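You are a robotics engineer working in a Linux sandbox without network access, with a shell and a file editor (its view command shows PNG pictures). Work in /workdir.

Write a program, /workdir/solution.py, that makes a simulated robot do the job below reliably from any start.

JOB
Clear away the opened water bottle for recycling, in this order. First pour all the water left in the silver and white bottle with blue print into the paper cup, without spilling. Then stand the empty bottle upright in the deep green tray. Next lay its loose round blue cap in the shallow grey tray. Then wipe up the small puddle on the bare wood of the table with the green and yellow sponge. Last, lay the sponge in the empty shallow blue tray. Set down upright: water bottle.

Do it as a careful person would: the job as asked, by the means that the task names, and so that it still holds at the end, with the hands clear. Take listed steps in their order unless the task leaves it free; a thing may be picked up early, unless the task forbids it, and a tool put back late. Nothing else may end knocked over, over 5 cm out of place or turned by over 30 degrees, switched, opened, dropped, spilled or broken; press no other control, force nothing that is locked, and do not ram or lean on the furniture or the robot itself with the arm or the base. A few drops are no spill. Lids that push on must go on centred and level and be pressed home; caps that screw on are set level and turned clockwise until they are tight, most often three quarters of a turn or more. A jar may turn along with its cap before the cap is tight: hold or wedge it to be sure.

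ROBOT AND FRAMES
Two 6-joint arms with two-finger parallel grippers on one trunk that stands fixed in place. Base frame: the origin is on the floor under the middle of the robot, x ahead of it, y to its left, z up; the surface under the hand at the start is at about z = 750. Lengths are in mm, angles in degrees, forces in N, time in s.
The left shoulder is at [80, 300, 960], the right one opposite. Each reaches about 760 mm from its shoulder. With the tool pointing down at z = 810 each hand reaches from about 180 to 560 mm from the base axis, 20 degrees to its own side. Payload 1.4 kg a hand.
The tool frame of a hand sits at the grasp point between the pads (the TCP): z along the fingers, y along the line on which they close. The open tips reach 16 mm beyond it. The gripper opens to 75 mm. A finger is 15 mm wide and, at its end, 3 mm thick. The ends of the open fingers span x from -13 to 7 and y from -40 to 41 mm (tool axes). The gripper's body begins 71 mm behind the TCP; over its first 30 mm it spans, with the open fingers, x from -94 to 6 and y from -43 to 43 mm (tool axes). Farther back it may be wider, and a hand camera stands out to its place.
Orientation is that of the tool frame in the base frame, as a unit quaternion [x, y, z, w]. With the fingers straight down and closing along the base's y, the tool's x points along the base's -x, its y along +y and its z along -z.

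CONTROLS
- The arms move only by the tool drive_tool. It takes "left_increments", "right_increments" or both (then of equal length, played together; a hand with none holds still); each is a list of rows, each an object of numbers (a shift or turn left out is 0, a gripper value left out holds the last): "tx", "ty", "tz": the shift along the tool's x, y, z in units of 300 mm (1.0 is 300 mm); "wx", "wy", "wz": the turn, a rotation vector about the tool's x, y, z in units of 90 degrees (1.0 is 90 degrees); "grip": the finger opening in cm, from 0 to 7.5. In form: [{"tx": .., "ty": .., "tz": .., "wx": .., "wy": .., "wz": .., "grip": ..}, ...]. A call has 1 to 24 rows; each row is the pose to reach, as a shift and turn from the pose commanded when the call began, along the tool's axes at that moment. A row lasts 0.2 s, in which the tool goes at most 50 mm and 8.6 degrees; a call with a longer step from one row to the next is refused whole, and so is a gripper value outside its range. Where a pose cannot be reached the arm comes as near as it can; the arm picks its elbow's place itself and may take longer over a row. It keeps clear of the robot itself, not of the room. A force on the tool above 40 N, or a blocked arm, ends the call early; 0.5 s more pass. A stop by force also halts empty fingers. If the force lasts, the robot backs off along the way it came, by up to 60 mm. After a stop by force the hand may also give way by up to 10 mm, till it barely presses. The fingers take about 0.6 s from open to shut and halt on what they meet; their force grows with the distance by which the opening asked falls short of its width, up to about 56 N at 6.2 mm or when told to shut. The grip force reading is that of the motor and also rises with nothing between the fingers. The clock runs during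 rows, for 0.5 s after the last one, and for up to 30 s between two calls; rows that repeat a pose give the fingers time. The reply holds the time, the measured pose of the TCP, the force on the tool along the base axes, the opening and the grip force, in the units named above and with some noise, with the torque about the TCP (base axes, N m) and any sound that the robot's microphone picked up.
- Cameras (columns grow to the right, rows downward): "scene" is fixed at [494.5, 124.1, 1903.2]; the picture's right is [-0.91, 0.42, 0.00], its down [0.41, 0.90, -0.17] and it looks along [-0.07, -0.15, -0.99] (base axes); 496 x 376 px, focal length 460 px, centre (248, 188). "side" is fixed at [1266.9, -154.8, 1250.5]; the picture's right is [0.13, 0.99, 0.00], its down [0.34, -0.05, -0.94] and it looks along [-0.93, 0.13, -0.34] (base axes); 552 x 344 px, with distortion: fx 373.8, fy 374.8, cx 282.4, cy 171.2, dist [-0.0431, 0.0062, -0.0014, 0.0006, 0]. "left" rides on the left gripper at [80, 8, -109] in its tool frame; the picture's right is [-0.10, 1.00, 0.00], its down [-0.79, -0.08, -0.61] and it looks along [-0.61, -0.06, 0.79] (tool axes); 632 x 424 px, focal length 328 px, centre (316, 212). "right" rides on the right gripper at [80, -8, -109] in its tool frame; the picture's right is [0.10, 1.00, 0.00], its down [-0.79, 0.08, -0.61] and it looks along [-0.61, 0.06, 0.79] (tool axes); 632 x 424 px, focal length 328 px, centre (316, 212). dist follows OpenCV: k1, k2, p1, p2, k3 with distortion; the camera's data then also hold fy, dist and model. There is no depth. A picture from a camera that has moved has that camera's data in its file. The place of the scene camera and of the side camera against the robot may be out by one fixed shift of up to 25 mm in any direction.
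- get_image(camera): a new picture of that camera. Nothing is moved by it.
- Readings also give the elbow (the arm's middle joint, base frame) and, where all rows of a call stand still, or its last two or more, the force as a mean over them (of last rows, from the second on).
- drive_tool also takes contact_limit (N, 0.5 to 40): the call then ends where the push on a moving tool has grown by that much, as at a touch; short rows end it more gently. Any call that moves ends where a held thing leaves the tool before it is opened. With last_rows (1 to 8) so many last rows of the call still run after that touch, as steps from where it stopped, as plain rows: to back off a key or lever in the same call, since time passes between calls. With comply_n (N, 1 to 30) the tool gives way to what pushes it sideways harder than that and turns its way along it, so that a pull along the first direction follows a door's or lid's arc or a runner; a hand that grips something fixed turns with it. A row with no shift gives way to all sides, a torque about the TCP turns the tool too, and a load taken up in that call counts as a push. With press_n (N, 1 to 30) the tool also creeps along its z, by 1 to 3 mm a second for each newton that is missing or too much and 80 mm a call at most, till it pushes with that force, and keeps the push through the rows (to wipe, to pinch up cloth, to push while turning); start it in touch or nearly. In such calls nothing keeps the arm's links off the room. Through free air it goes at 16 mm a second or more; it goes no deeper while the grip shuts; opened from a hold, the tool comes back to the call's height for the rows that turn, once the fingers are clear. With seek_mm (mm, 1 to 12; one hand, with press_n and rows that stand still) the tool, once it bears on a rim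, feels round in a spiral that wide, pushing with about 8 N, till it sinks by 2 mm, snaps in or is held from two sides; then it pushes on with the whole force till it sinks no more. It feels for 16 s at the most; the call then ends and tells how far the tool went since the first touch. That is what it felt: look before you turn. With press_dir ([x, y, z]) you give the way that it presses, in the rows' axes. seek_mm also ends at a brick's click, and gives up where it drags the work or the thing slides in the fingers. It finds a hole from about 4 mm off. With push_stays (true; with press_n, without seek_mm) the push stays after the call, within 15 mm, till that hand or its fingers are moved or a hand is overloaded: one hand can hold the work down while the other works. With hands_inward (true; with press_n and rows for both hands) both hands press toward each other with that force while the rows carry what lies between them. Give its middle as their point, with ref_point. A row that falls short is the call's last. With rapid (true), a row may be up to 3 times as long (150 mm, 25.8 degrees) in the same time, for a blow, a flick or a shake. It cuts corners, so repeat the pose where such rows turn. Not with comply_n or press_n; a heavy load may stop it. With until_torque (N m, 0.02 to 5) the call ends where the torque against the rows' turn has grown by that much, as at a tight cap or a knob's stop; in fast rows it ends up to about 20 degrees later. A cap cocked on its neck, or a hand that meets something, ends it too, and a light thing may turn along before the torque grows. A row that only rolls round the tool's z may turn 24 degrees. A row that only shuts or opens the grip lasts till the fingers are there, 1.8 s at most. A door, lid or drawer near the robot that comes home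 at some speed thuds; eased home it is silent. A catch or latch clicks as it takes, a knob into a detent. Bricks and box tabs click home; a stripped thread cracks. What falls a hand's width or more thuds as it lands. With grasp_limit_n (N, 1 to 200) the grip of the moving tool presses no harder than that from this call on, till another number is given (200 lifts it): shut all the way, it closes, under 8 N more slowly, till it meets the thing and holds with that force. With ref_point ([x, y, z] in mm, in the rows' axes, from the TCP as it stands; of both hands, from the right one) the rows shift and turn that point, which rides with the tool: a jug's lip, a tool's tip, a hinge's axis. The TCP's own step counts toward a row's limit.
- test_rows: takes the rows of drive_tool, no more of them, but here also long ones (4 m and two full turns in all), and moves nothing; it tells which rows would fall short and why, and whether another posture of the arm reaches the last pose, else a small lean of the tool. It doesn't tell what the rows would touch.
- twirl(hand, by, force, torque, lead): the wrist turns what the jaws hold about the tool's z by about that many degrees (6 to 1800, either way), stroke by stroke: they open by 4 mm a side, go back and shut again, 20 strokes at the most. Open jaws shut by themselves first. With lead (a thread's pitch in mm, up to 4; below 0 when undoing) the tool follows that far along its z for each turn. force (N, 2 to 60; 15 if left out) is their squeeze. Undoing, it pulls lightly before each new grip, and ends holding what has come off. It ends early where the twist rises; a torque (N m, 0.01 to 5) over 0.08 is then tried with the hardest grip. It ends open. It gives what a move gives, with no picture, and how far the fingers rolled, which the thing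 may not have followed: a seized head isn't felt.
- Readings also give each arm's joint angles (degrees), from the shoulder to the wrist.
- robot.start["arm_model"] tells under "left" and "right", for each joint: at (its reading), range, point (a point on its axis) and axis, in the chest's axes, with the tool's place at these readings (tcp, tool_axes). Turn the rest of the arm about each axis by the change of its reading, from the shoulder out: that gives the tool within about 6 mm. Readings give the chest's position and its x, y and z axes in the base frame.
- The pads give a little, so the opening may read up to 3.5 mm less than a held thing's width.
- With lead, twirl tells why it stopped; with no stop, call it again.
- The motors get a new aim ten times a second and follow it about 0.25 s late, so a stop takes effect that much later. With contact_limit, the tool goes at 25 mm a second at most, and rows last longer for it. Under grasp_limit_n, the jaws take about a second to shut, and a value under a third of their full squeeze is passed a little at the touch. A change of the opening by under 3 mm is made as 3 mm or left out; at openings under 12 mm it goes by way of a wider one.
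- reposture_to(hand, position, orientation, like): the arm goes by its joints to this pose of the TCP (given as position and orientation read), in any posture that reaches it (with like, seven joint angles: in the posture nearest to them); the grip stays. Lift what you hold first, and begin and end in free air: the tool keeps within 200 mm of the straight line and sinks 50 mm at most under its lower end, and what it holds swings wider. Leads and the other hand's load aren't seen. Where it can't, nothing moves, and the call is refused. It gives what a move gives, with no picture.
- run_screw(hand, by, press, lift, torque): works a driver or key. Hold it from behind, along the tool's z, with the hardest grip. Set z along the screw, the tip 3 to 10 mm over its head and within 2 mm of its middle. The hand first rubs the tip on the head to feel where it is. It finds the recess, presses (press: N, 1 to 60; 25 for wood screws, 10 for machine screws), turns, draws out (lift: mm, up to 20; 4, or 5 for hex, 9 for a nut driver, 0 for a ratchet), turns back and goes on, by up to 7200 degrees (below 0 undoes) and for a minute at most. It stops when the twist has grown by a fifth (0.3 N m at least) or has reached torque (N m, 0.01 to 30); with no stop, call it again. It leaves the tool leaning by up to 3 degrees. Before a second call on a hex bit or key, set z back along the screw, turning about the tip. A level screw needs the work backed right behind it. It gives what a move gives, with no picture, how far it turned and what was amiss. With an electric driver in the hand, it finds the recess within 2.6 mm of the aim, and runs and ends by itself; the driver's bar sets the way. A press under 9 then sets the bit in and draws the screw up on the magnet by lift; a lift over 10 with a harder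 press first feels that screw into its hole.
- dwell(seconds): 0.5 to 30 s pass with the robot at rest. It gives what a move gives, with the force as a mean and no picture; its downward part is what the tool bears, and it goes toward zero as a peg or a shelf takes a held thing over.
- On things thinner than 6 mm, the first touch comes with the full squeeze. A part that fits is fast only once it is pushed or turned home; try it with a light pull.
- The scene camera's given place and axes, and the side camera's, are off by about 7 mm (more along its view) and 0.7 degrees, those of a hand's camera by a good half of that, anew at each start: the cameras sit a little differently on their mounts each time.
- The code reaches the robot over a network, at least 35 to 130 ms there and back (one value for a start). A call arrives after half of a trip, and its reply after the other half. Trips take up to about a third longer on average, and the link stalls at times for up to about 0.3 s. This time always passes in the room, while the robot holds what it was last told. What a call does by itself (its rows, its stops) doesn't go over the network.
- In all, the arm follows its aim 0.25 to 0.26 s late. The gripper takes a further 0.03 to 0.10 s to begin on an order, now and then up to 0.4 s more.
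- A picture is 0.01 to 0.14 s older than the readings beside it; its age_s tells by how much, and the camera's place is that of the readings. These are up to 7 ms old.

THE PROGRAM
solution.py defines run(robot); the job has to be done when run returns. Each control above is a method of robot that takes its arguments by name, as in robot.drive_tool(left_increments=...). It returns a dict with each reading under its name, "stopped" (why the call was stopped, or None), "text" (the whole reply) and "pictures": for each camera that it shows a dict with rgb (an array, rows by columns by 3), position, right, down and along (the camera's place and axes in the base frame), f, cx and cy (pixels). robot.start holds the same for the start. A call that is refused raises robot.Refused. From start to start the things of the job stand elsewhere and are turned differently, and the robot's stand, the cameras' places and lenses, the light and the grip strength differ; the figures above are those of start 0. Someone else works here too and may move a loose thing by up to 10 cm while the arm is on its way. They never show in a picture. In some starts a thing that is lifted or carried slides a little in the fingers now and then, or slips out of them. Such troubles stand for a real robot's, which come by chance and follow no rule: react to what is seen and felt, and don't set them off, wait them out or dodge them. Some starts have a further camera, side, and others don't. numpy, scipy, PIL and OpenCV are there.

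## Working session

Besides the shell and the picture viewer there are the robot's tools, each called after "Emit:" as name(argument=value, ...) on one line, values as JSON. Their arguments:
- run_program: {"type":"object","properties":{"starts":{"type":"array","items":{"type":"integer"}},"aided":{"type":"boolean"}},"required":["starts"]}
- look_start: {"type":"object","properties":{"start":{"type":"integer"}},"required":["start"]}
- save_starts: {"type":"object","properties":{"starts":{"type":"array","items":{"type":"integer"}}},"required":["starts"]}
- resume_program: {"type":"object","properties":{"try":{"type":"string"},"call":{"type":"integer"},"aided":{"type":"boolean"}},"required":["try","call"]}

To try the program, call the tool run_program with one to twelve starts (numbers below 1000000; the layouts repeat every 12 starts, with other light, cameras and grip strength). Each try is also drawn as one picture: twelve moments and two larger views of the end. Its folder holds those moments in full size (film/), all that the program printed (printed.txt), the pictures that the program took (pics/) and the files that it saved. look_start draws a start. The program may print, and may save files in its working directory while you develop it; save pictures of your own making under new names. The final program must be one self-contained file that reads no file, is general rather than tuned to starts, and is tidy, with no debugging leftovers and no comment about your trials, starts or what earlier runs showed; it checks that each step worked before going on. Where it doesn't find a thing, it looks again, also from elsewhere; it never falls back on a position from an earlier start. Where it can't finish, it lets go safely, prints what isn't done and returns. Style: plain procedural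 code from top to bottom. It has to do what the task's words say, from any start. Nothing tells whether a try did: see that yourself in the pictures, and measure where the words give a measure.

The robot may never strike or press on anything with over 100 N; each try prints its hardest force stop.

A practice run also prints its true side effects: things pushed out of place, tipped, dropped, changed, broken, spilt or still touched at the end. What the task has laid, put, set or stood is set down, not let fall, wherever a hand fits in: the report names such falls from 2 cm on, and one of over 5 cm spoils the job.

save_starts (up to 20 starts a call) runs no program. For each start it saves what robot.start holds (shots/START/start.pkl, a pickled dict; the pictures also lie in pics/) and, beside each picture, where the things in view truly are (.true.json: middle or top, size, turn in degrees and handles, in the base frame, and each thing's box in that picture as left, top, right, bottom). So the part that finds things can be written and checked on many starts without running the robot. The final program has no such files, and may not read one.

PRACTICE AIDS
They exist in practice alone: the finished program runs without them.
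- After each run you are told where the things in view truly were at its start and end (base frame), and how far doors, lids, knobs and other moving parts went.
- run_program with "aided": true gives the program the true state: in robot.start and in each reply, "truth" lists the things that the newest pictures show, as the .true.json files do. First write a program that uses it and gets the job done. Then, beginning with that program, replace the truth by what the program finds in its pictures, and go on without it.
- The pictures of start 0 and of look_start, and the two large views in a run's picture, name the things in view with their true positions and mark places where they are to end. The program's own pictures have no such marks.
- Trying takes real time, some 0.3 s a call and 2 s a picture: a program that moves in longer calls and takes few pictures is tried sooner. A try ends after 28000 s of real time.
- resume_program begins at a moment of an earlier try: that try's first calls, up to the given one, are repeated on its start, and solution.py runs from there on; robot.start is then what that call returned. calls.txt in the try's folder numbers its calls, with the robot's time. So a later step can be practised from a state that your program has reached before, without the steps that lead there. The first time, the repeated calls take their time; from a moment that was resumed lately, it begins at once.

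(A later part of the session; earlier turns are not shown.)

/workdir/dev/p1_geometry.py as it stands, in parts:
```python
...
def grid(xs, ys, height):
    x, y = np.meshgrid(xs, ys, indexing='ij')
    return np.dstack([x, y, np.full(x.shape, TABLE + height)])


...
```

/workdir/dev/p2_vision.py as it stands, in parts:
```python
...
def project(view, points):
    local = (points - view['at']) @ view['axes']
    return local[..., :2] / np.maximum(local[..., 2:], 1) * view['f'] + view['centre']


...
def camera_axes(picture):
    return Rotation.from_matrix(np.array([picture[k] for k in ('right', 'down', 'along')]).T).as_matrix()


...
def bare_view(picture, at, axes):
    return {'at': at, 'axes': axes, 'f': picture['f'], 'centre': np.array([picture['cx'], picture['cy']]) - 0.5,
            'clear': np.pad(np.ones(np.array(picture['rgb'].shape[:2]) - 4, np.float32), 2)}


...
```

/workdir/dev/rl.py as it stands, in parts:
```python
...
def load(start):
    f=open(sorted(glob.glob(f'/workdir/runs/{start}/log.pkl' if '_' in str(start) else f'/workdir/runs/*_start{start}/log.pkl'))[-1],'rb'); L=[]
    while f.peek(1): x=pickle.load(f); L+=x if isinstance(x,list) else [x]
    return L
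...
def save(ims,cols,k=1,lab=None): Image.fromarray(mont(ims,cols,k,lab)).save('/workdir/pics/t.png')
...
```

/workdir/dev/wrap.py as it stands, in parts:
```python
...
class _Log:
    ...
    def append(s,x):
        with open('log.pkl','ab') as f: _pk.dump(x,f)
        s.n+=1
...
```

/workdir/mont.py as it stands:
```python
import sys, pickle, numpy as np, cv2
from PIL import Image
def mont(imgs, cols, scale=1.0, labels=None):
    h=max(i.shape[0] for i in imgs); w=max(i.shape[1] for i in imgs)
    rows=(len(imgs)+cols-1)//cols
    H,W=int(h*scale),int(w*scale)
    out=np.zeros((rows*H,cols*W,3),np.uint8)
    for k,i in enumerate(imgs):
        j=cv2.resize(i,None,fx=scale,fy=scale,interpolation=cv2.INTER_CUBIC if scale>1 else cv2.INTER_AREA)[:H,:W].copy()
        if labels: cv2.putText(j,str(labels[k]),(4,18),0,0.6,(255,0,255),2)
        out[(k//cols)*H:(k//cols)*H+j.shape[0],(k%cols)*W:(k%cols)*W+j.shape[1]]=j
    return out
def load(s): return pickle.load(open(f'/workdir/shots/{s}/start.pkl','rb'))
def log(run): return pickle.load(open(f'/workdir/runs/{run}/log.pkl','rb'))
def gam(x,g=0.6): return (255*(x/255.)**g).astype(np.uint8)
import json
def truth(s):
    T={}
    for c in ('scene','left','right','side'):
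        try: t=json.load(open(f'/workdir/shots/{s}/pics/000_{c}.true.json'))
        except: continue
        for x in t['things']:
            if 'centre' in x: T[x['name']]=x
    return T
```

Emit:
run_program(starts=[900,901,902,903,904,905,906,907,908,909,910,911])

```text
start 900: the program ran to its end; ended at 344 s after 284 calls; force stops 0; side effects: none; picture: runs/027_start900/film.png
truly, at the start (base frame, mm): water can middle [579.0, 146.0, 840.0], turned -147.0 degrees; paper cup middle [475.0, 46.0, 806.0], turned -175.0 degrees; green dice tray top [531.0, 292.0, 752.0], turned -11.0 degrees; water can cap middle [410.0, -100.0, 758.0], turned -90.0 degrees; grey plate tray top [599.0, -306.0, 752.0], turned -94.0 degrees; sponge middle [390.0, -242.0, 766.0]; blue card tray top [421.0, -358.0, 752.0], turned 177.0 degrees; blue card tray middle [421.0, -358.0, 755.0], turned 87.0 degrees; green dice tray middle [531.0, 292.0, 764.0], turned -101.0 degrees; grey plate tray middle [599.0, -306.0, 756.0], turned 176.0 degrees; round power plug middle [710.0, -235.0, 755.0], turned 90.0 degrees; laminated guide board middle [707.0, 330.0, 752.0], turned 180.0 degrees; touchscreen wallet side button middle [681.0, -107.0, 757.0], slid to -0.0 (shut 0.0, open 0.0); white charging plug middle [711.0, -435.0, 754.0], turned 90.0 degrees; black touchscreen wallet middle [716.0, -137.0, 756.0], turned -169.0 degrees; chip card reader middle [700.0, -516.0, 771.0], turned -180.0 degrees
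truly, at the end (base frame, mm): water can middle [528.0, 288.0, 842.0], turned -131.0 degrees; paper cup middle [475.0, 46.0, 806.0], turned -175.0 degrees; green dice tray top [531.0, 292.0, 752.0], turned -11.0 degrees; water can cap middle [601.0, -305.0, 760.0], turned -118.0 degrees; grey plate tray top [599.0, -306.0, 752.0], turned -94.0 degrees; sponge middle [422.0, -356.0, 768.0]; blue card tray top [423.0, -358.0, 752.0], turned 177.0 degrees; spray bottle trigger middle [410.0, -738.0, 975.0], turned to -0.0 degrees (shut 0.0, open 20.0); blue card tray middle [423.0, -358.0, 755.0], turned 87.0 degrees; spray bottle middle [410.0, -775.0, 885.0], turned -90.0 degrees
truly, parts that move: touchscreen wallet side button slides from 0 (shut) to 0 (open) mm: -0 at the start, -0 to -0 on the way, -0 at the end; spray bottle trigger turns from 0 (shut) to 20 (open) degrees: -0 at the start, -0 to -0 on the way, -0 at the end; cased miner fan turns from 0 (shut) to 360 (open) degrees: 0 at the start, 0 to 0 on the way, 0 at the end
All done.

start 901: the program ran to its end; ended at 396 s after 300 calls; force stops 0; side effects: none; picture: runs/027_start901/film.png
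truly, at the start (base frame, mm): water can middle [443.0, 144.0, 840.0], turned 125.0 degrees; paper cup middle [579.0, 118.0, 806.0], turned -88.0 degrees; green dice tray top [485.0, 362.0, 752.0], turned -92.0 degrees; water can cap middle [410.0, 0.0, 758.0], turned -90.0 degrees; grey plate tray top [596.0, -233.0, 752.0], turned 97.0 degrees; sponge middle [393.0, -96.0, 766.0]; blue card tray top [464.0, -269.0, 752.0], turned -126.0 degrees; blue card tray middle [464.0, -269.0, 755.0], turned 144.0 degrees; green dice tray middle [485.0, 362.0, 764.0], turned 178.0 degrees; grey plate tray middle [596.0, -233.0, 756.0], turned 7.0 degrees; white charging plug middle [711.0, -335.0, 754.0], turned 90.0 degrees; chip card reader middle [700.0, -416.0, 771.0], turned -180.0 degrees; spray bottle trigger middle [410.0, -638.0, 975.0], turned to -0.0 degrees (shut 0.0, open 20.0); laminated guide board middle [707.0, 430.0, 752.0], turned 180.0 degrees; rubber stamp middle [660.0, -530.0, 790.0], turned -90.0 degrees; round power plug middle [710.0, -135.0, 755.0], turned 90.0 degrees
truly, at the end (base frame, mm): water can middle [491.0, 358.0, 842.0], turned 175.0 degrees; paper cup middle [579.0, 118.0, 806.0], turned -88.0 degrees; green dice tray top [485.0, 362.0, 752.0], turned -92.0 degrees; water can cap middle [594.0, -234.0, 760.0], turned -127.0 degrees; grey plate tray top [596.0, -233.0, 752.0], turned 97.0 degrees; sponge middle [465.0, -264.0, 768.0]; blue card tray top [468.0, -264.0, 752.0], turned -126.0 degrees; spray bottle trigger middle [410.0, -638.0, 975.0], turned to -0.0 degrees (shut 0.0, open 20.0); spray bottle middle [410.0, -675.0, 885.0], turned -90.0 degrees; green dice tray middle [485.0, 362.0, 764.0], turned 178.0 degrees
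truly, parts that move: spray bottle trigger turns from 0 (shut) to 20 (open) degrees: -0 at the start, -0 to -0 on the way, -0 at the end; cased miner fan turns from 0 (shut) to 360 (open) degrees: 0 at the start, 0 to 0 on the way, 0 at the end; centre punch tip slides from 0 (shut) to 12 (open) mm: -0 at the start, -0 to -0 on the way, -0 at the end
All done.

start 902: the program ran to its end; ended at 585 s after 418 calls; force stops 0; side effects: none; picture: runs/027_start902/film.png
truly, at the start (base frame, mm): water can middle [547.0, 147.0, 840.0], turned 50.0 degrees; paper cup middle [507.0, -10.0, 806.0], turned 90.0 degrees; green dice tray top [447.0, 283.0, 752.0], turned 178.0 degrees; water can cap middle [360.0, -50.0, 758.0], turned -90.0 degrees; grey plate tray top [540.0, -250.0, 752.0], turned 0.0 degrees; sponge middle [374.0, -151.0, 766.0]; blue card tray top [379.0, -327.0, 752.0], turned -88.0 degrees; blue card tray middle [379.0, -327.0, 755.0], turned -178.0 degrees; green dice tray middle [447.0, 283.0, 764.0], turned 88.0 degrees; grey plate tray middle [540.0, -250.0, 756.0], turned -90.0 degrees; laminated guide board middle [657.0, 380.0, 752.0], turned 180.0 degrees; white charging plug middle [661.0, -385.0, 754.0], turned 90.0 degrees; round power plug middle [660.0, -185.0, 755.0], turned 90.0 degrees; chip card reader middle [650.0, -466.0, 771.0], turned -180.0 degrees; touchscreen wallet side button middle [631.0, -57.0, 757.0], slid to -0.0 (shut 0.0, open 0.0); rubber stamp middle [610.0, -580.0, 790.0], turned -90.0 degrees
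truly, at the end (base frame, mm): water can middle [452.0, 282.0, 842.0], turned 75.0 degrees; paper cup middle [507.0, -10.0, 806.0], turned 91.0 degrees; green dice tray top [447.0, 283.0, 752.0], turned 178.0 degrees; water can cap middle [538.0, -258.0, 760.0], turned -87.0 degrees; grey plate tray top [538.0, -260.0, 752.0], turned 6.0 degrees; sponge middle [380.0, -333.0, 768.0]; blue card tray top [379.0, -333.0, 752.0], turned -88.0 degrees; spray bottle trigger middle [360.0, -688.0, 975.0], turned to -0.0 degrees (shut 0.0, open 20.0); spray bottle middle [360.0, -725.0, 885.0], turned -90.0 degrees; blue card tray middle [379.0, -333.0, 755.0], turned -178.0 degrees; green dice tray middle [447.0, 283.0, 764.0], turned 88.0 degrees
truly, parts that move: touchscreen wallet side button slides from 0 (shut) to 0 (open) mm: -0 at the start, -0 to -0 on the way, -0 at the end; spray bottle trigger turns from 0 (shut) to 20 (open) degrees: -0 at the start, -0 to -0 on the way, -0 at the end; cased miner fan turns from 0 (shut) to 360 (open) degrees: 0 at the start, 0 to 0 on the way, 0 at the end
wipe: no clear way for the right hand
All done.

start 903: the program ran to its end; ended at 385 s after 293 calls; force stops 0; side effects: none; picture: runs/027_start903/film.png
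truly, at the start (base frame, mm): water can middle [442.0, 3.0, 840.0], turned -13.0 degrees; paper cup middle [594.0, -19.0, 806.0], turned 27.0 degrees; green dice tray top [459.0, 250.0, 752.0], turned -83.0 degrees; water can cap middle [410.0, -100.0, 758.0], turned -90.0 degrees; grey plate tray top [590.0, -300.0, 752.0], turned 0.0 degrees; sponge middle [430.0, -201.0, 766.0]; blue card tray top [416.0, -355.0, 752.0], turned 10.0 degrees; blue card tray middle [416.0, -355.0, 755.0], turned -80.0 degrees; green dice tray middle [459.0, 250.0, 764.0], turned -173.0 degrees; grey plate tray middle [590.0, -300.0, 756.0], turned -90.0 degrees; laminated guide board middle [707.0, 330.0, 752.0], turned 180.0 degrees; round power plug middle [710.0, -235.0, 755.0], turned 90.0 degrees; white charging plug middle [711.0, -435.0, 754.0], turned 90.0 degrees; black touchscreen wallet middle [716.0, -137.0, 756.0], turned -169.0 degrees; chip card reader middle [700.0, -516.0, 771.0], turned -180.0 degrees; steel punching block middle [730.0, 520.0, 761.0], turned 180.0 degrees
truly, at the end (base frame, mm): water can middle [461.0, 247.0, 842.0], turned 16.0 degrees; paper cup middle [593.0, -19.0, 806.0], turned 27.0 degrees; green dice tray top [459.0, 250.0, 752.0], turned -83.0 degrees; water can cap middle [593.0, -300.0, 760.0], turned -49.0 degrees; grey plate tray top [590.0, -300.0, 752.0], turned 0.0 degrees; sponge middle [416.0, -353.0, 768.0]; blue card tray top [415.0, -354.0, 752.0], turned 11.0 degrees; spray bottle trigger middle [410.0, -738.0, 975.0], turned to -0.0 degrees (shut 0.0, open 20.0); blue card tray middle [415.0, -354.0, 755.0], turned -79.0 degrees; spray bottle middle [410.0, -775.0, 885.0], turned -90.0 degrees
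truly, parts that move: spray bottle trigger turns from 0 (shut) to 20 (open) degrees: -0 at the start, -0 to -0 on the way, -0 at the end; cased miner fan turns from 0 (shut) to 360 (open) degrees: 0 at the start, 0 to 0 on the way, 0 at the end
All done.

start 904: the program ran to its end; ended at 391 s after 296 calls; force stops 0; side effects: none; picture: runs/027_start904/film.png
truly, at the start (base frame, mm): water can middle [513.0, 222.0, 840.0], turned -108.0 degrees; paper cup middle [526.0, 63.0, 806.0], turned 114.0 degrees; green dice tray top [453.0, 364.0, 752.0], turned 87.0 degrees; water can cap middle [410.0, 0.0, 758.0], turned -90.0 degrees; grey plate tray top [587.0, -300.0, 752.0], turned 3.0 degrees; sponge middle [407.0, -127.0, 766.0]; blue card tray top [443.0, -319.0, 752.0], turned -73.0 degrees; blue card tray middle [443.0, -319.0, 755.0], turned -163.0 degrees; green dice tray middle [453.0, 364.0, 764.0], turned -3.0 degrees; grey plate tray middle [587.0, -300.0, 756.0], turned -87.0 degrees; white charging plug middle [711.0, -335.0, 754.0], turned 90.0 degrees; chip card reader middle [700.0, -416.0, 771.0], turned -180.0 degrees; spray bottle trigger middle [410.0, -638.0, 975.0], turned to -0.0 degrees (shut 0.0, open 20.0); rubber stamp middle [660.0, -530.0, 790.0], turned -90.0 degrees; laminated guide board middle [707.0, 430.0, 752.0], turned 180.0 degrees; round power plug middle [710.0, -135.0, 755.0], turned 90.0 degrees
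truly, at the end (base frame, mm): water can middle [455.0, 366.0, 842.0], turned -106.0 degrees; paper cup middle [526.0, 63.0, 806.0], turned 114.0 degrees; green dice tray top [453.0, 364.0, 752.0], turned 87.0 degrees; water can cap middle [591.0, -303.0, 760.0], turned -145.0 degrees; grey plate tray top [587.0, -300.0, 752.0], turned 3.0 degrees; sponge middle [444.0, -323.0, 768.0]; blue card tray top [444.0, -322.0, 752.0], turned -73.0 degrees; spray bottle trigger middle [410.0, -638.0, 975.0], turned to -0.0 degrees (shut 0.0, open 20.0); spray bottle middle [410.0, -675.0, 885.0], turned -90.0 degrees; green dice tray middle [453.0, 364.0, 764.0], turned -3.0 degrees; blue card tray middle [444.0, -322.0, 755.0], turned -163.0 degrees
truly, parts that move: spray bottle trigger turns from 0 (shut) to 20 (open) degrees: -0 at the start, -0 to -0 on the way, -0 at the end; cased miner fan turns from 0 (shut) to 360 (open) degrees: 0 at the start, 0 to 0 on the way, 0 at the end; touchscreen wallet side button slides from 0 (shut) to 0 (open) mm: -0 at the start, -0 to -0 on the way, -0 at the end
All done.

start 905: the program ran to its end; ended at 400 s after 301 calls; force stops 0; side effects: none; picture: runs/027_start905/film.png
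truly, at the start (base frame, mm): water can middle [421.0, 177.0, 840.0], turned -29.0 degrees; paper cup middle [553.0, -1.0, 806.0], turned 1.0 degrees; green dice tray top [438.0, 396.0, 752.0], turned 45.0 degrees; water can cap middle [410.0, -50.0, 758.0], turned -90.0 degrees; grey plate tray top [600.0, -264.0, 752.0], turned 96.0 degrees; sponge middle [454.0, -245.0, 766.0]; blue card tray top [557.0, -401.0, 752.0], turned 88.0 degrees; green dice tray middle [438.0, 396.0, 764.0], turned -45.0 degrees; blue card tray middle [557.0, -401.0, 755.0], turned -2.0 degrees; grey plate tray middle [600.0, -264.0, 756.0], turned 6.0 degrees; laminated guide board middle [707.0, 380.0, 752.0], turned 180.0 degrees; white charging plug middle [711.0, -385.0, 754.0], turned 90.0 degrees; round power plug middle [710.0, -185.0, 755.0], turned 90.0 degrees; chip card reader middle [700.0, -466.0, 771.0], turned -180.0 degrees; spray bottle trigger middle [410.0, -688.0, 975.0], turned to -0.0 degrees (shut 0.0, open 20.0); rubber stamp middle [660.0, -580.0, 790.0], turned -90.0 degrees
truly, at the end (base frame, mm): water can middle [445.0, 391.0, 842.0], turned 58.0 degrees; paper cup middle [553.0, -1.0, 806.0], turned 1.0 degrees; green dice tray top [438.0, 396.0, 752.0], turned 45.0 degrees; water can cap middle [596.0, -264.0, 760.0], turned -94.0 degrees; grey plate tray top [598.0, -264.0, 752.0], turned 96.0 degrees; sponge middle [554.0, -405.0, 771.0]; blue card tray top [556.0, -402.0, 752.0], turned 88.0 degrees; spray bottle trigger middle [410.0, -688.0, 975.0], turned to -0.0 degrees (shut 0.0, open 20.0); green dice tray middle [438.0, 396.0, 764.0], turned -45.0 degrees; spray bottle middle [410.0, -725.0, 885.0], turned -90.0 degrees
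truly, parts that move: spray bottle trigger turns from 0 (shut) to 20 (open) degrees: -0 at the start, -0 to -0 on the way, -0 at the end; cased miner fan turns from 0 (shut) to 360 (open) degrees: 0 at the start, 0 to 0 on the way, 0 at the end
All done.

start 906: the program ran to its end; ended at 374 s after 301 calls; force stops 0; side effects: none; picture: runs/027_start906/film.png
truly, at the start (base frame, mm): water can middle [449.0, 90.0, 840.0], turned 64.0 degrees; paper cup middle [599.0, 23.0, 806.0], turned -50.0 degrees; green dice tray top [456.0, 302.0, 752.0], turned -177.0 degrees; water can cap middle [410.0, -100.0, 758.0], turned -90.0 degrees; grey plate tray top [594.0, -363.0, 752.0], turned 100.0 degrees; sponge middle [445.0, -260.0, 766.0]; blue card tray top [446.0, -433.0, 752.0], turned -144.0 degrees; green dice tray middle [456.0, 302.0, 764.0], turned 93.0 degrees; blue card tray middle [446.0, -433.0, 755.0], turned 127.0 degrees; grey plate tray middle [594.0, -363.0, 756.0], turned 10.0 degrees; laminated guide board middle [707.0, 330.0, 752.0], turned 180.0 degrees; round power plug middle [710.0, -235.0, 755.0], turned 90.0 degrees; white charging plug middle [711.0, -435.0, 754.0], turned 90.0 degrees; black touchscreen wallet middle [716.0, -137.0, 756.0], turned -169.0 degrees; chip card reader middle [700.0, -516.0, 771.0], turned -180.0 degrees; steel punching block middle [730.0, 520.0, 761.0], turned 180.0 degrees
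truly, at the end (base frame, mm): water can middle [448.0, 297.0, 842.0], turned 121.0 degrees; paper cup middle [599.0, 23.0, 806.0], turned -50.0 degrees; green dice tray top [456.0, 302.0, 752.0], turned -177.0 degrees; water can cap middle [596.0, -363.0, 760.0], turned -127.0 degrees; grey plate tray top [594.0, -363.0, 752.0], turned 100.0 degrees; sponge middle [447.0, -430.0, 768.0]; blue card tray top [447.0, -431.0, 752.0], turned -143.0 degrees; spray bottle trigger middle [410.0, -738.0, 975.0], turned to -0.0 degrees (shut 0.0, open 20.0); blue card tray middle [447.0, -431.0, 755.0], turned 127.0 degrees; spray bottle middle [410.0, -775.0, 885.0], turned -90.0 degrees; green dice tray middle [456.0, 302.0, 764.0], turned 93.0 degrees
truly, parts that move: spray bottle trigger turns from 0 (shut) to 20 (open) degrees: -0 at the start, -0 to -0 on the way, -0 at the end; cased miner fan turns from 0 (shut) to 360 (open) degrees: 0 at the start, 0 to 0 on the way, 0 at the end; centre punch tip slides from 0 (shut) to 12 (open) mm: -0 at the start, -0 to -0 on the way, -0 at the end
All done.

start 907: the program ran to its end; ended at 413 s after 347 calls; force stops 0; side effects: none; picture: runs/027_start907/film.png
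truly, at the start (base frame, mm): water can middle [420.0, 127.0, 840.0], turned 170.0 degrees; paper cup middle [450.0, 21.0, 806.0], turned 162.0 degrees; green dice tray top [411.0, 397.0, 752.0], turned 131.0 degrees; water can cap middle [360.0, -50.0, 758.0], turned -90.0 degrees; grey plate tray top [540.0, -250.0, 752.0], turned 0.0 degrees; sponge middle [340.0, -156.0, 766.0]; blue card tray top [495.0, -380.0, 752.0], turned -178.0 degrees; green dice tray middle [411.0, 397.0, 764.0], turned 41.0 degrees; blue card tray middle [495.0, -380.0, 755.0], turned 92.0 degrees; grey plate tray middle [540.0, -250.0, 756.0], turned -90.0 degrees; laminated guide board middle [657.0, 380.0, 752.0], turned 180.0 degrees; white charging plug middle [661.0, -385.0, 754.0], turned 90.0 degrees; round power plug middle [660.0, -185.0, 755.0], turned 90.0 degrees; chip card reader middle [650.0, -466.0, 771.0], turned -180.0 degrees; touchscreen wallet side button middle [631.0, -57.0, 757.0], slid to -0.0 (shut 0.0, open 0.0); black touchscreen wallet middle [666.0, -87.0, 756.0], turned -169.0 degrees
truly, at the end (base frame, mm): water can middle [406.0, 380.0, 842.0], turned -78.0 degrees; paper cup middle [450.0, 21.0, 806.0], turned 162.0 degrees; green dice tray top [411.0, 397.0, 752.0], turned 131.0 degrees; water can cap middle [546.0, -251.0, 760.0], turned -125.0 degrees; grey plate tray top [543.0, -250.0, 752.0], turned 0.0 degrees; sponge middle [496.0, -379.0, 768.0]; blue card tray top [498.0, -380.0, 752.0], turned -178.0 degrees; spray bottle trigger middle [360.0, -688.0, 975.0], turned to -0.0 degrees (shut 0.0, open 20.0); spray bottle middle [360.0, -725.0, 885.0], turned -90.0 degrees; green dice tray middle [411.0, 397.0, 764.0], turned 41.0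 degrees; blue card tray middle [498.0, -380.0, 755.0], turned 92.0 degrees
truly, parts that move: touchscreen wallet side button slides from 0 (shut) to 0 (open) mm: -0 at the start, -0 to -0 on the way, -0 at the end; spray bottle trigger turns from 0 (shut) to 20 (open) degrees: -0 at the start, -0 to -0 on the way, -0 at the end; cased miner fan turns from 0 (shut) to 360 (open) degrees: 0 at the start, 0 to 0 on the way, 0 at the end
pour: the bottle has shifted too far in the fingers
All done.

start 908: the program ran to its end; ended at 448 s after 353 calls; force stops 0; side effects: none; picture: runs/027_start908/film.png
truly, at the start (base frame, mm): water can middle [482.0, 174.0, 840.0], turned 135.0 degrees; paper cup middle [545.0, 53.0, 806.0], turned 20.0 degrees; green dice tray top [534.0, 339.0, 752.0], turned -91.0 degrees; water can cap middle [410.0, 0.0, 758.0], turned -90.0 degrees; grey plate tray top [546.0, -197.0, 752.0], turned 11.0 degrees; sponge middle [384.0, -151.0, 766.0]; blue card tray top [448.0, -356.0, 752.0], turned -91.0 degrees; blue card tray middle [448.0, -356.0, 755.0], turned 179.0 degrees; green dice tray middle [534.0, 339.0, 764.0], turned 179.0 degrees; grey plate tray middle [546.0, -197.0, 756.0], turned -79.0 degrees; white charging plug middle [711.0, -335.0, 754.0], turned 90.0 degrees; chip card reader middle [700.0, -416.0, 771.0], turned -180.0 degrees; laminated guide board middle [707.0, 430.0, 752.0], turned 180.0 degrees; rubber stamp middle [660.0, -530.0, 790.0], turned -90.0 degrees; round power plug middle [710.0, -135.0, 755.0], turned 90.0 degrees; spray bottle middle [410.0, -675.0, 885.0], turned -90.0 degrees
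truly, at the end (base frame, mm): water can middle [537.0, 336.0, 842.0], turned 156.0 degrees; paper cup middle [545.0, 53.0, 806.0], turned 20.0 degrees; green dice tray top [534.0, 339.0, 752.0], turned -91.0 degrees; water can cap middle [544.0, -199.0, 760.0], turned -102.0 degrees; grey plate tray top [546.0, -197.0, 752.0], turned 11.0 degrees; sponge middle [445.0, -360.0, 768.0]; blue card tray top [448.0, -360.0, 752.0], turned -90.0 degrees; spray bottle middle [410.0, -675.0, 885.0], turned -90.0 degrees; blue card tray middle [448.0, -360.0, 755.0], turned 180.0 degrees
truly, parts that move: cased miner fan turns from 0 (shut) to 360 (open) degrees: 0 at the start, 0 to 0 on the way, 0 at the end
All done.

start 909: the program ran to its end; ended at 392 s after 300 calls; force stops 0; side effects: none; picture: runs/027_start909/film.png
truly, at the start (base frame, mm): water can middle [530.0, 165.0, 840.0], turned 99.0 degrees; paper cup middle [489.0, 0.0, 806.0], turned -21.0 degrees; green dice tray top [465.0, 326.0, 752.0], turned 26.0 degrees; water can cap middle [360.0, -50.0, 758.0], turned -90.0 degrees; grey plate tray top [542.0, -282.0, 752.0], turned -91.0 degrees; sponge middle [382.0, -209.0, 766.0]; blue card tray top [400.0, -425.0, 752.0], turned 105.0 degrees; green dice tray middle [465.0, 326.0, 764.0], turned -64.0 degrees; blue card tray middle [400.0, -425.0, 755.0], turned 15.0 degrees; grey plate tray middle [542.0, -282.0, 756.0], turned 179.0 degrees; laminated guide board middle [657.0, 380.0, 752.0], turned 180.0 degrees; white charging plug middle [661.0, -385.0, 754.0], turned 90.0 degrees; round power plug middle [660.0, -185.0, 755.0], turned 90.0 degrees; chip card reader middle [650.0, -466.0, 771.0],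 turned -180.0 degrees; touchscreen wallet side button middle [631.0, -57.0, 757.0], slid to -0.0 (shut 0.0, open 0.0); black touchscreen wallet middle [666.0, -87.0, 756.0], turned -169.0 degrees
truly, at the end (base frame, mm): water can middle [469.0, 317.0, 842.0], turned 126.0 degrees; paper cup middle [489.0, 0.0, 806.0], turned -21.0 degrees; green dice tray top [465.0, 326.0, 752.0], turned 26.0 degrees; water can cap middle [543.0, -282.0, 760.0], turned -127.0 degrees; grey plate tray top [542.0, -282.0, 752.0], turned -91.0 degrees; sponge middle [401.0, -429.0, 768.0]; blue card tray top [401.0, -429.0, 752.0], turned 106.0 degrees; spray bottle trigger middle [360.0, -688.0, 975.0], turned to -0.0 degrees (shut 0.0, open 20.0); spray bottle middle [360.0, -725.0, 885.0], turned -90.0 degrees; blue card tray middle [401.0, -429.0, 755.0], turned 16.0 degrees; green dice tray middle [465.0, 326.0, 764.0], turned -64.0 degrees
truly, parts that move: touchscreen wallet side button slides from 0 (shut) to 0 (open) mm: -0 at the start, -0 to -0 on the way, -0 at the end; spray bottle trigger turns from 0 (shut) to 20 (open) degrees: -0 at the start, -0 to -0 on the way, -0 at the end; cased miner fan turns from 0 (shut) to 360 (open) degrees: 0 at the start, 0 to 0 on the way, 0 at the end
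All done.

start 910: the program ran to its end; ended at 363 s after 295 calls; force stops 0; side effects: none; picture: runs/027_start910/film.png
truly, at the start (base frame, mm): water can middle [555.0, 178.0, 840.0], turned 90.0 degrees; paper cup middle [499.0, 67.0, 806.0], turned -18.0 degrees; green dice tray top [439.0, 357.0, 752.0], turned 99.0 degrees; water can cap middle [410.0, 0.0, 758.0], turned -90.0 degrees; grey plate tray top [590.0, -200.0, 752.0], turned 0.0 degrees; sponge middle [405.0, -127.0, 766.0]; blue card tray top [449.0, -270.0, 752.0], turned 68.0 degrees; blue card tray middle [449.0, -270.0, 755.0], turned -22.0 degrees; green dice tray middle [439.0, 357.0, 764.0], turned 9.0 degrees; grey plate tray middle [590.0, -200.0, 756.0], turned -90.0 degrees; white charging plug middle [711.0, -335.0, 754.0], turned 90.0 degrees; chip card reader middle [700.0, -416.0, 771.0], turned -180.0 degrees; spray bottle trigger middle [410.0, -638.0, 975.0], turned to -0.0 degrees (shut 0.0, open 20.0); laminated guide board middle [707.0, 430.0, 752.0], turned 180.0 degrees; rubber stamp middle [660.0, -530.0, 790.0], turned -90.0 degrees; round power plug middle [710.0, -135.0, 755.0], turned 90.0 degrees
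truly, at the end (base frame, mm): water can middle [440.0, 354.0, 842.0], turned 153.0 degrees; paper cup middle [499.0, 67.0, 806.0], turned -18.0 degrees; green dice tray top [439.0, 357.0, 752.0], turned 99.0 degrees; water can cap middle [593.0, -201.0, 760.0], turned -122.0 degrees; grey plate tray top [591.0, -201.0, 752.0], turned 0.0 degrees; sponge middle [452.0, -268.0, 768.0]; blue card tray top [451.0, -265.0, 752.0], turned 68.0 degrees; spray bottle trigger middle [410.0, -638.0, 975.0], turned to -0.0 degrees (shut 0.0, open 20.0); spray bottle middle [410.0, -675.0, 885.0], turned -90.0 degrees; green dice tray middle [439.0, 357.0, 764.0], turned 9.0 degrees; blue card tray middle [451.0, -265.0, 755.0], turned -22.0 degrees
truly, parts that move: spray bottle trigger turns from 0 (shut) to 20 (open) degrees: -0 at the start, -0 to -0 on the way, -0 at the end; touchscreen wallet side button slides from 0 (shut) to 0 (open) mm: -0 at the start, -0 to -0 on the way, -0 at the end; cased miner fan turns from 0 (shut) to 360 (open) degrees: 0 at the start, 0 to 0 on the way, 0 at the end
All done.

start 911: the program ran to its end; ended at 386 s after 291 calls; force stops 0; side effects: none; picture: runs/027_start911/film.png
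truly, at the start (base frame, mm): water can middle [546.0, 230.0, 840.0], turned -78.0 degrees; paper cup middle [511.0, 108.0, 806.0], turned 11.0 degrees; green dice tray top [419.0, 439.0, 752.0], turned -137.0 degrees; water can cap middle [360.0, 0.0, 758.0], turned -90.0 degrees; grey plate tray top [548.0, -220.0, 752.0], turned 2.0 degrees; sponge middle [354.0, -125.0, 766.0]; blue card tray top [385.0, -329.0, 752.0], turned -169.0 degrees; blue card tray middle [385.0, -329.0, 755.0], turned 102.0 degrees; green dice tray middle [419.0, 439.0, 764.0], turned 133.0 degrees; grey plate tray middle [548.0, -220.0, 756.0], turned -88.0 degrees; white charging plug middle [661.0, -335.0, 754.0], turned 90.0 degrees; chip card reader middle [650.0, -416.0, 771.0], turned -180.0 degrees; laminated guide board middle [657.0, 430.0, 752.0], turned 180.0 degrees; rubber stamp middle [610.0, -530.0, 790.0], turned -90.0 degrees; round power plug middle [660.0, -135.0, 755.0], turned 90.0 degrees; spray bottle middle [360.0, -675.0, 885.0], turned -90.0 degrees
truly, at the end (base frame, mm): water can middle [420.0, 435.0, 842.0], turned -9.0 degrees; paper cup middle [511.0, 108.0, 806.0], turned 11.0 degrees; green dice tray top [419.0, 439.0, 752.0], turned -137.0 degrees; water can cap middle [548.0, -221.0, 760.0], turned -139.0 degrees; grey plate tray top [548.0, -220.0, 752.0], turned 2.0 degrees; sponge middle [385.0, -326.0, 768.0]; blue card tray top [386.0, -329.0, 752.0], turned -169.0 degrees; spray bottle trigger middle [360.0, -638.0, 975.0], turned to -0.0 degrees (shut 0.0, open 20.0); spray bottle middle [360.0, -675.0, 885.0], turned -90.0 degrees; green dice tray middle [419.0, 439.0, 764.0], turned 133.0 degrees; blue card tray middle [386.0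, -329.0, 755.0], turned 101.0 degrees
truly, parts that move: spray bottle trigger turns from 0 (shut) to 20 (open) degrees: -0 at the start, -0 to -0 on the way, -0 at the end; cased miner fan turns from 0 (shut) to 360 (open) degrees: 0 at the start, 0 to 0 on the way, 0 at the end; touchscreen wallet side button slides from 0 (shut) to 0 (open) mm: -0 at the start, -0 to -0 on the way, -0 at the end; centre punch tip slides from 0 (shut) to 12 (open) mm: -0 at the start, -0 to -0 on the way, -0 at the end
All done.
```

```bash
cd /workdir; ./py dev/tdrop.py runs/027_start9* 2>/dev/null; cp pics/t.png pics/t1.png; ls runs/027_start902/pics/*.png | sed 's/.*\///' | tr '\n' ' '; ls runs/027_start902/film; echo;  ls runs/027_start905/pics/*.png | sed 's/.*\///' | tail -n 16 | tr '\n' ' '
```

```text
000_left.png 000_right.png 000_scene.png 000_side.png 002_left.png 003_right.png 006_left.png 009_left.png 012_right.png 015_right.png 016_scene.png 017_scene.png 018_scene.png 019_scene.png 020_scene.png 022_left.png 025_left.png 029_left.png 035_left.png 043_left.png 046_left.png 049_left.png 050_scene.png 053_right.png 058_left.png 060_right.png 061_left.png 064_right.png 065_left.png 067_right.png 068_left.png 071_right.png 072_left.png 074_left.png 077_left.png 079_left.png 082_left.png 084_left.png 087_left.png 089_left.png 093_left.png 104_scene.png 108_scene.png 109_left.png 110_scene.png 114_scene.png 115_scene.png 118_scene.png 121_scene.png 122_left.png 148_left.png 151_scene.png 153_right.png 155_right.png 163_right.png 166_right.png 168_right.png 178_scene.png 180_right.png 182_right.png 186_right.png 204_right.png 205_scene.png 207_right.png 209_right.png 215_right.png 223_right.png 225_right.png 226_scene.png 228_right.png 229_scene.png 292_right.png 294_right.png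 295_scene.png 348_right.png 349_scene.png 351_right.png 352_scene.png 413_right.png 415_right.png 416_scene.png 417_right.png 418_scene.png 420_right.png 422_right.png 423_right.png 428_right.png 429_right.png 452_right.png 454_scene.png 455_scene.png 456_scene.png 00_0s.png
01_32s.png
02_64s.png
03_123s.png
04_152s.png
05_225s.png
06_274s.png
07_368s.png
08_442s.png
09_525s.png
10_576s.png
11_585s.png

220_right.png 221_scene.png 290_right.png 292_right.png 293_scene.png 294_right.png 295_scene.png 297_right.png 299_right.png 300_right.png 305_right.png 306_right.png 330_right.png 332_scene.png 333_scene.png 334_scene.png 
```

View /workdir/pics/t1.png

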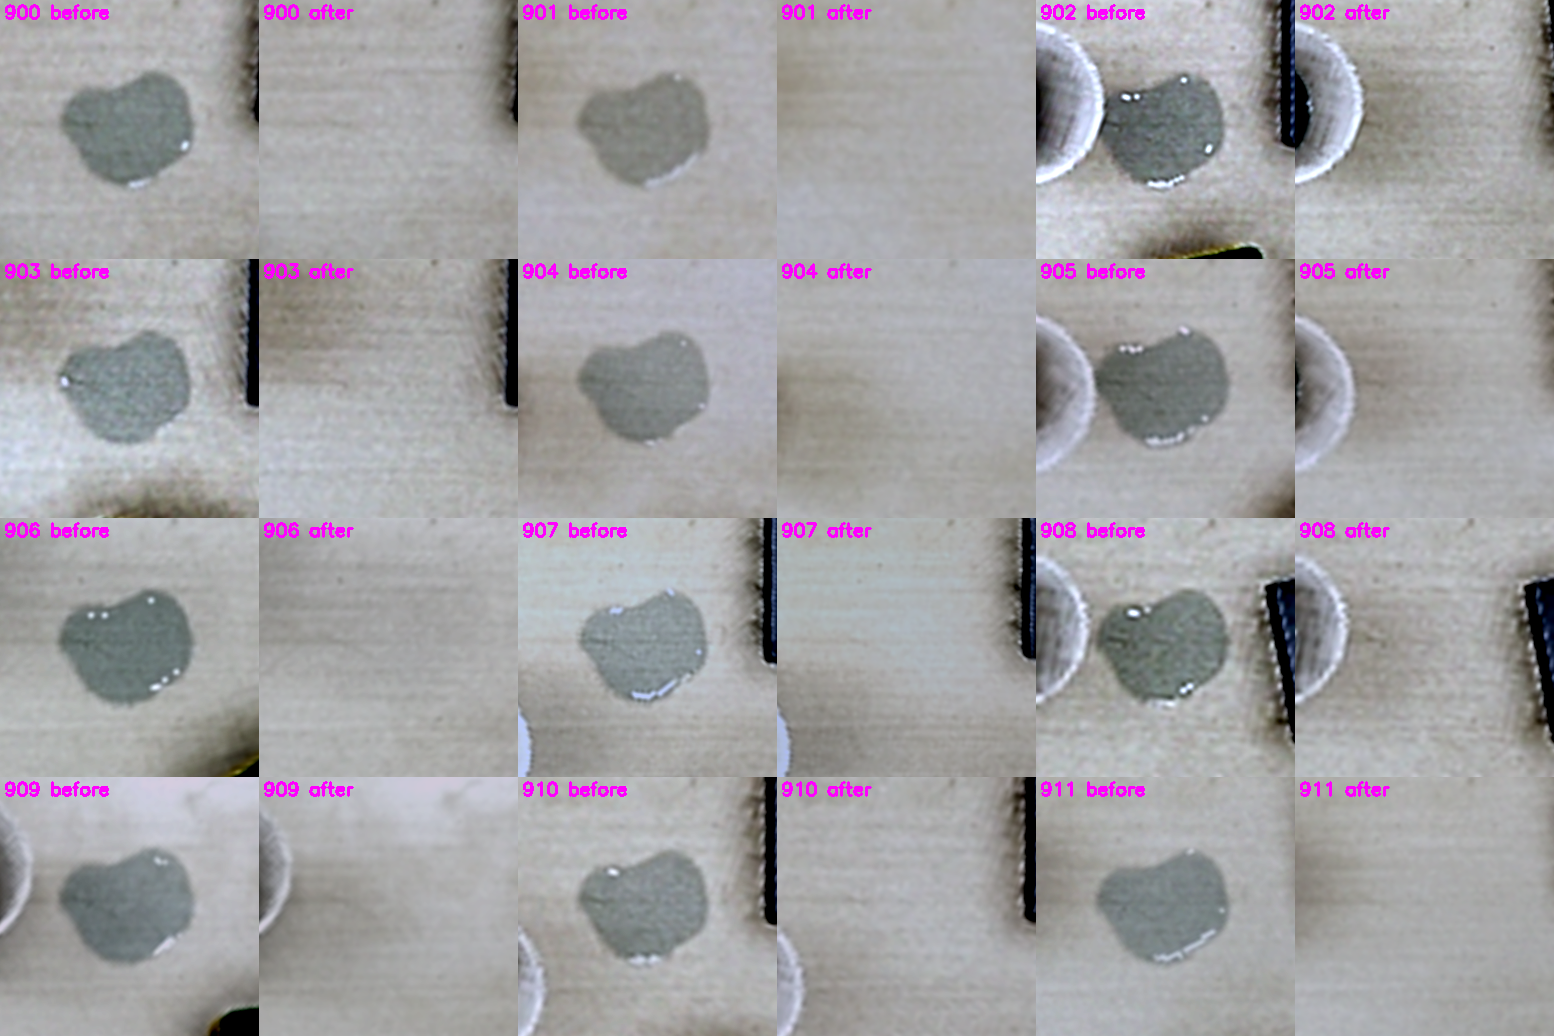

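View /workdir/runs/027_start902/film.png

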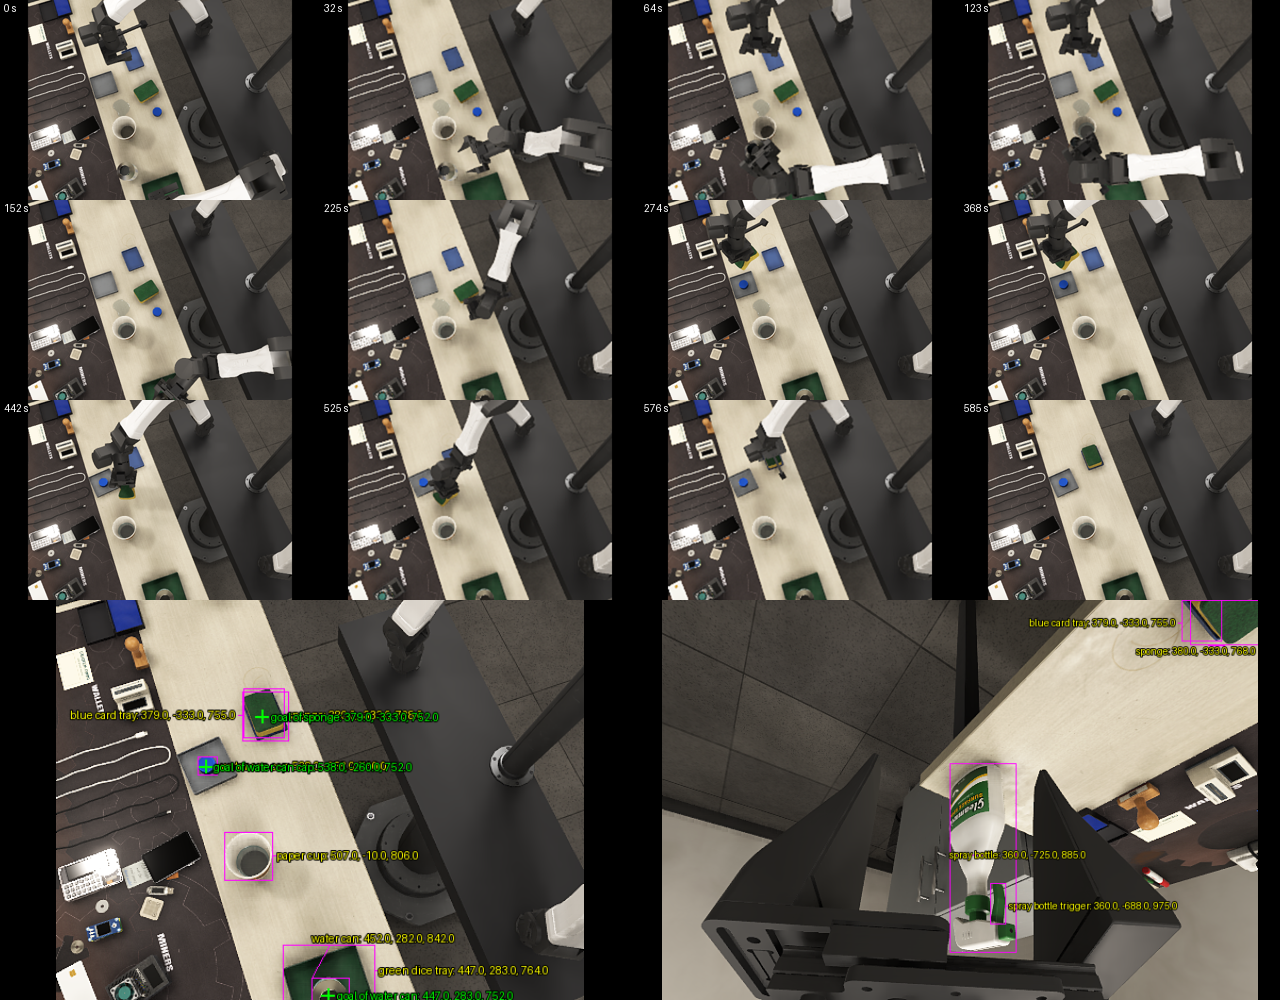

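```bash
cd /workdir; cat > dev/tz3.py <<'EOF'
from rl import *
import json
d='runs/027_start902/pics/'
def viewof(p):
    c=json.load(open(p[:-4]+'.json')); rgb=np.array(Image.open(p).convert('RGB'))
    c=c.get('camera',c) if isinstance(c.get('camera'),dict) else c
    pic={**c,'rgb':rgb}; return bare_view(pic,np.array(c['position']),camera_axes(pic)),rgb
ims=[];lab=[]
for n in ('229','295','349','416'):
    v,rgb=viewof(d+n+'_scene.png'); g=grid(np.arange(640,430,-0.5),np.arange(10,-306,-0.5),0)
    im=cv2.remap(rgb,*project(v,g).astype(np.float32).transpose(2,0,1),cv2.INTER_CUBIC); ims.append(cv2.resize(im,(632,424))); lab.append(n+' scene')
for n in ('228','294','348','351','415'):
    ims.append(np.array(Image.open(d+n+'_right.png').convert('RGB'))); lab.append(n+' right')
save(ims,3,.85,lab)
EOF
./py dev/tz3.py; cp pics/t.png pics/t2.png; sed -n 196,380p runs/027_start902/calls.txt | awk '{printf "%s:%s:%s ", $1,$2,substr($4,1,3)}'
```

```text
196:266.9:dri 197:267.0:get 198:269.5:dri 199:269.6:get 200:270.8:get 201:273.6:dri 202:273.7:get 203:274.1:get 204:280.8:dri 205:281.6:dri 206:282.4:dri 207:283.2:dri 208:284.1:dri 209:284.9:dri 210:286.5:dri 211:290.2:dri 212:292.2:dri 213:294.7:dri 214:295.6:dri 215:296.4:dri 216:297.2:dri 217:298.0:dri 218:298.8:dri 219:299.6:dri 220:301.3:dri 221:304.9:dri 222:306.9:dri 223:309.5:dri 224:310.3:dri 225:311.1:dri 226:312.0:dri 227:312.8:dri 228:313.6:dri 229:315.2:dri 230:317.4:dri 231:319.4:dri 232:321.1:dri 233:321.9:dri 234:322.7:dri 235:323.5:dri 236:324.3:dri 237:325.1:dri 238:326.0:dri 239:327.8:dri 240:331.4:dri 241:333.4:dri 242:335.7:dri 243:336.5:dri 244:337.3:dri 245:338.1:dri 246:338.9:dri 247:339.8:dri 248:340.6:dri 249:342.4:dri 250:346.1:dri 251:348.1:dri 252:352.4:dri 253:353.2:dri 254:354.0:dri 255:355.1:dri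 256:355.9:dri 257:356.7:dri 258:358.5:dri 259:361.9:dri 260:363.9:dri 261:364.0:get 262:367.8:dri 263:367.9:get 264:368.2:get 265:373.5:dri 266:374.3:dri 267:375.1:dri 268:376.0:dri 269:377.1:dri 270:377.9:dri 271:379.5:dri 272:382.3:dri 273:384.3:dri 274:385.8:dri 275:386.6:dri 276:387.4:dri 277:388.2:dri 278:389.2:dri 279:390.0:dri 280:390.8:dri 281:392.4:dri 282:395.8:dri 283:397.8:dri 284:399.9:dri 285:400.7:dri 286:401.6:dri 287:402.4:dri 288:403.2:dri 289:404.0:dri 290:404.8:dri 291:406.4:dri 292:409.4:dri 293:411.5:dri 294:413.8:dri 295:414.6:dri 296:415.4:dri 297:416.2:dri 298:417.1:dri 299:418.0:dri 300:419.6:dri 301:422.8:dri 302:424.8:dri 303:426.9:dri 304:427.8:dri 305:428.6:dri 306:429.4:dri 307:430.3:dri 308:431.1:dri 309:432.1:dri 310:433.9:dri 311:437.1:dri 312:439.1:dri 313:441.0:dri 314:441.1:get 315:442.2:get 316:445.6:dri 317:445.7:get 318:446.1:get 319:453.0:dri 320:453.9:dri 321:454.7:dri 322:455.5:dri 323:456.3:dri 324:457.1:dri 325:458.7:dri 326:462.2:dri 327:464.2:dri 328:467.6:dri 329:468.4:dri 330:469.3:dri 331:470.1:dri 332:470.9:dri 333:471.7:dri 334:472.6:dri 335:474.5:dri 336:478.1:dri 337:480.1:dri 338:483.9:dri 339:484.7:dri 340:485.5:dri 341:486.3:dri 342:487.1:dri 343:487.9:dri 344:488.7:dri 345:490.5:dri 346:494.0:dri 347:496.0:dri 348:500.0:dri 349:500.8:dri 350:501.6:dri 351:502.4:dri 352:503.3:dri 353:504.1:dri 354:505.8:dri 355:509.2:dri 356:511.2:dri 357:514.7:dri 358:515.5:dri 359:516.3:dri 360:517.1:dri 361:517.9:dri 362:518.7:dri 363:519.5:dri 364:521.2:dri 365:524.6:dri 366:526.6:dri 367:530.2:dri 368:531.1:dri 369:531.9:dri 370:532.9:dri 371:533.7:dri 372:534.5:dri 373:536.1:dri 374:539.5:dri 375:541.5:dri 376:541.6:get 377:545.3:dri 378:545.4:get 379:545.8:get 380:546.2:get 
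```

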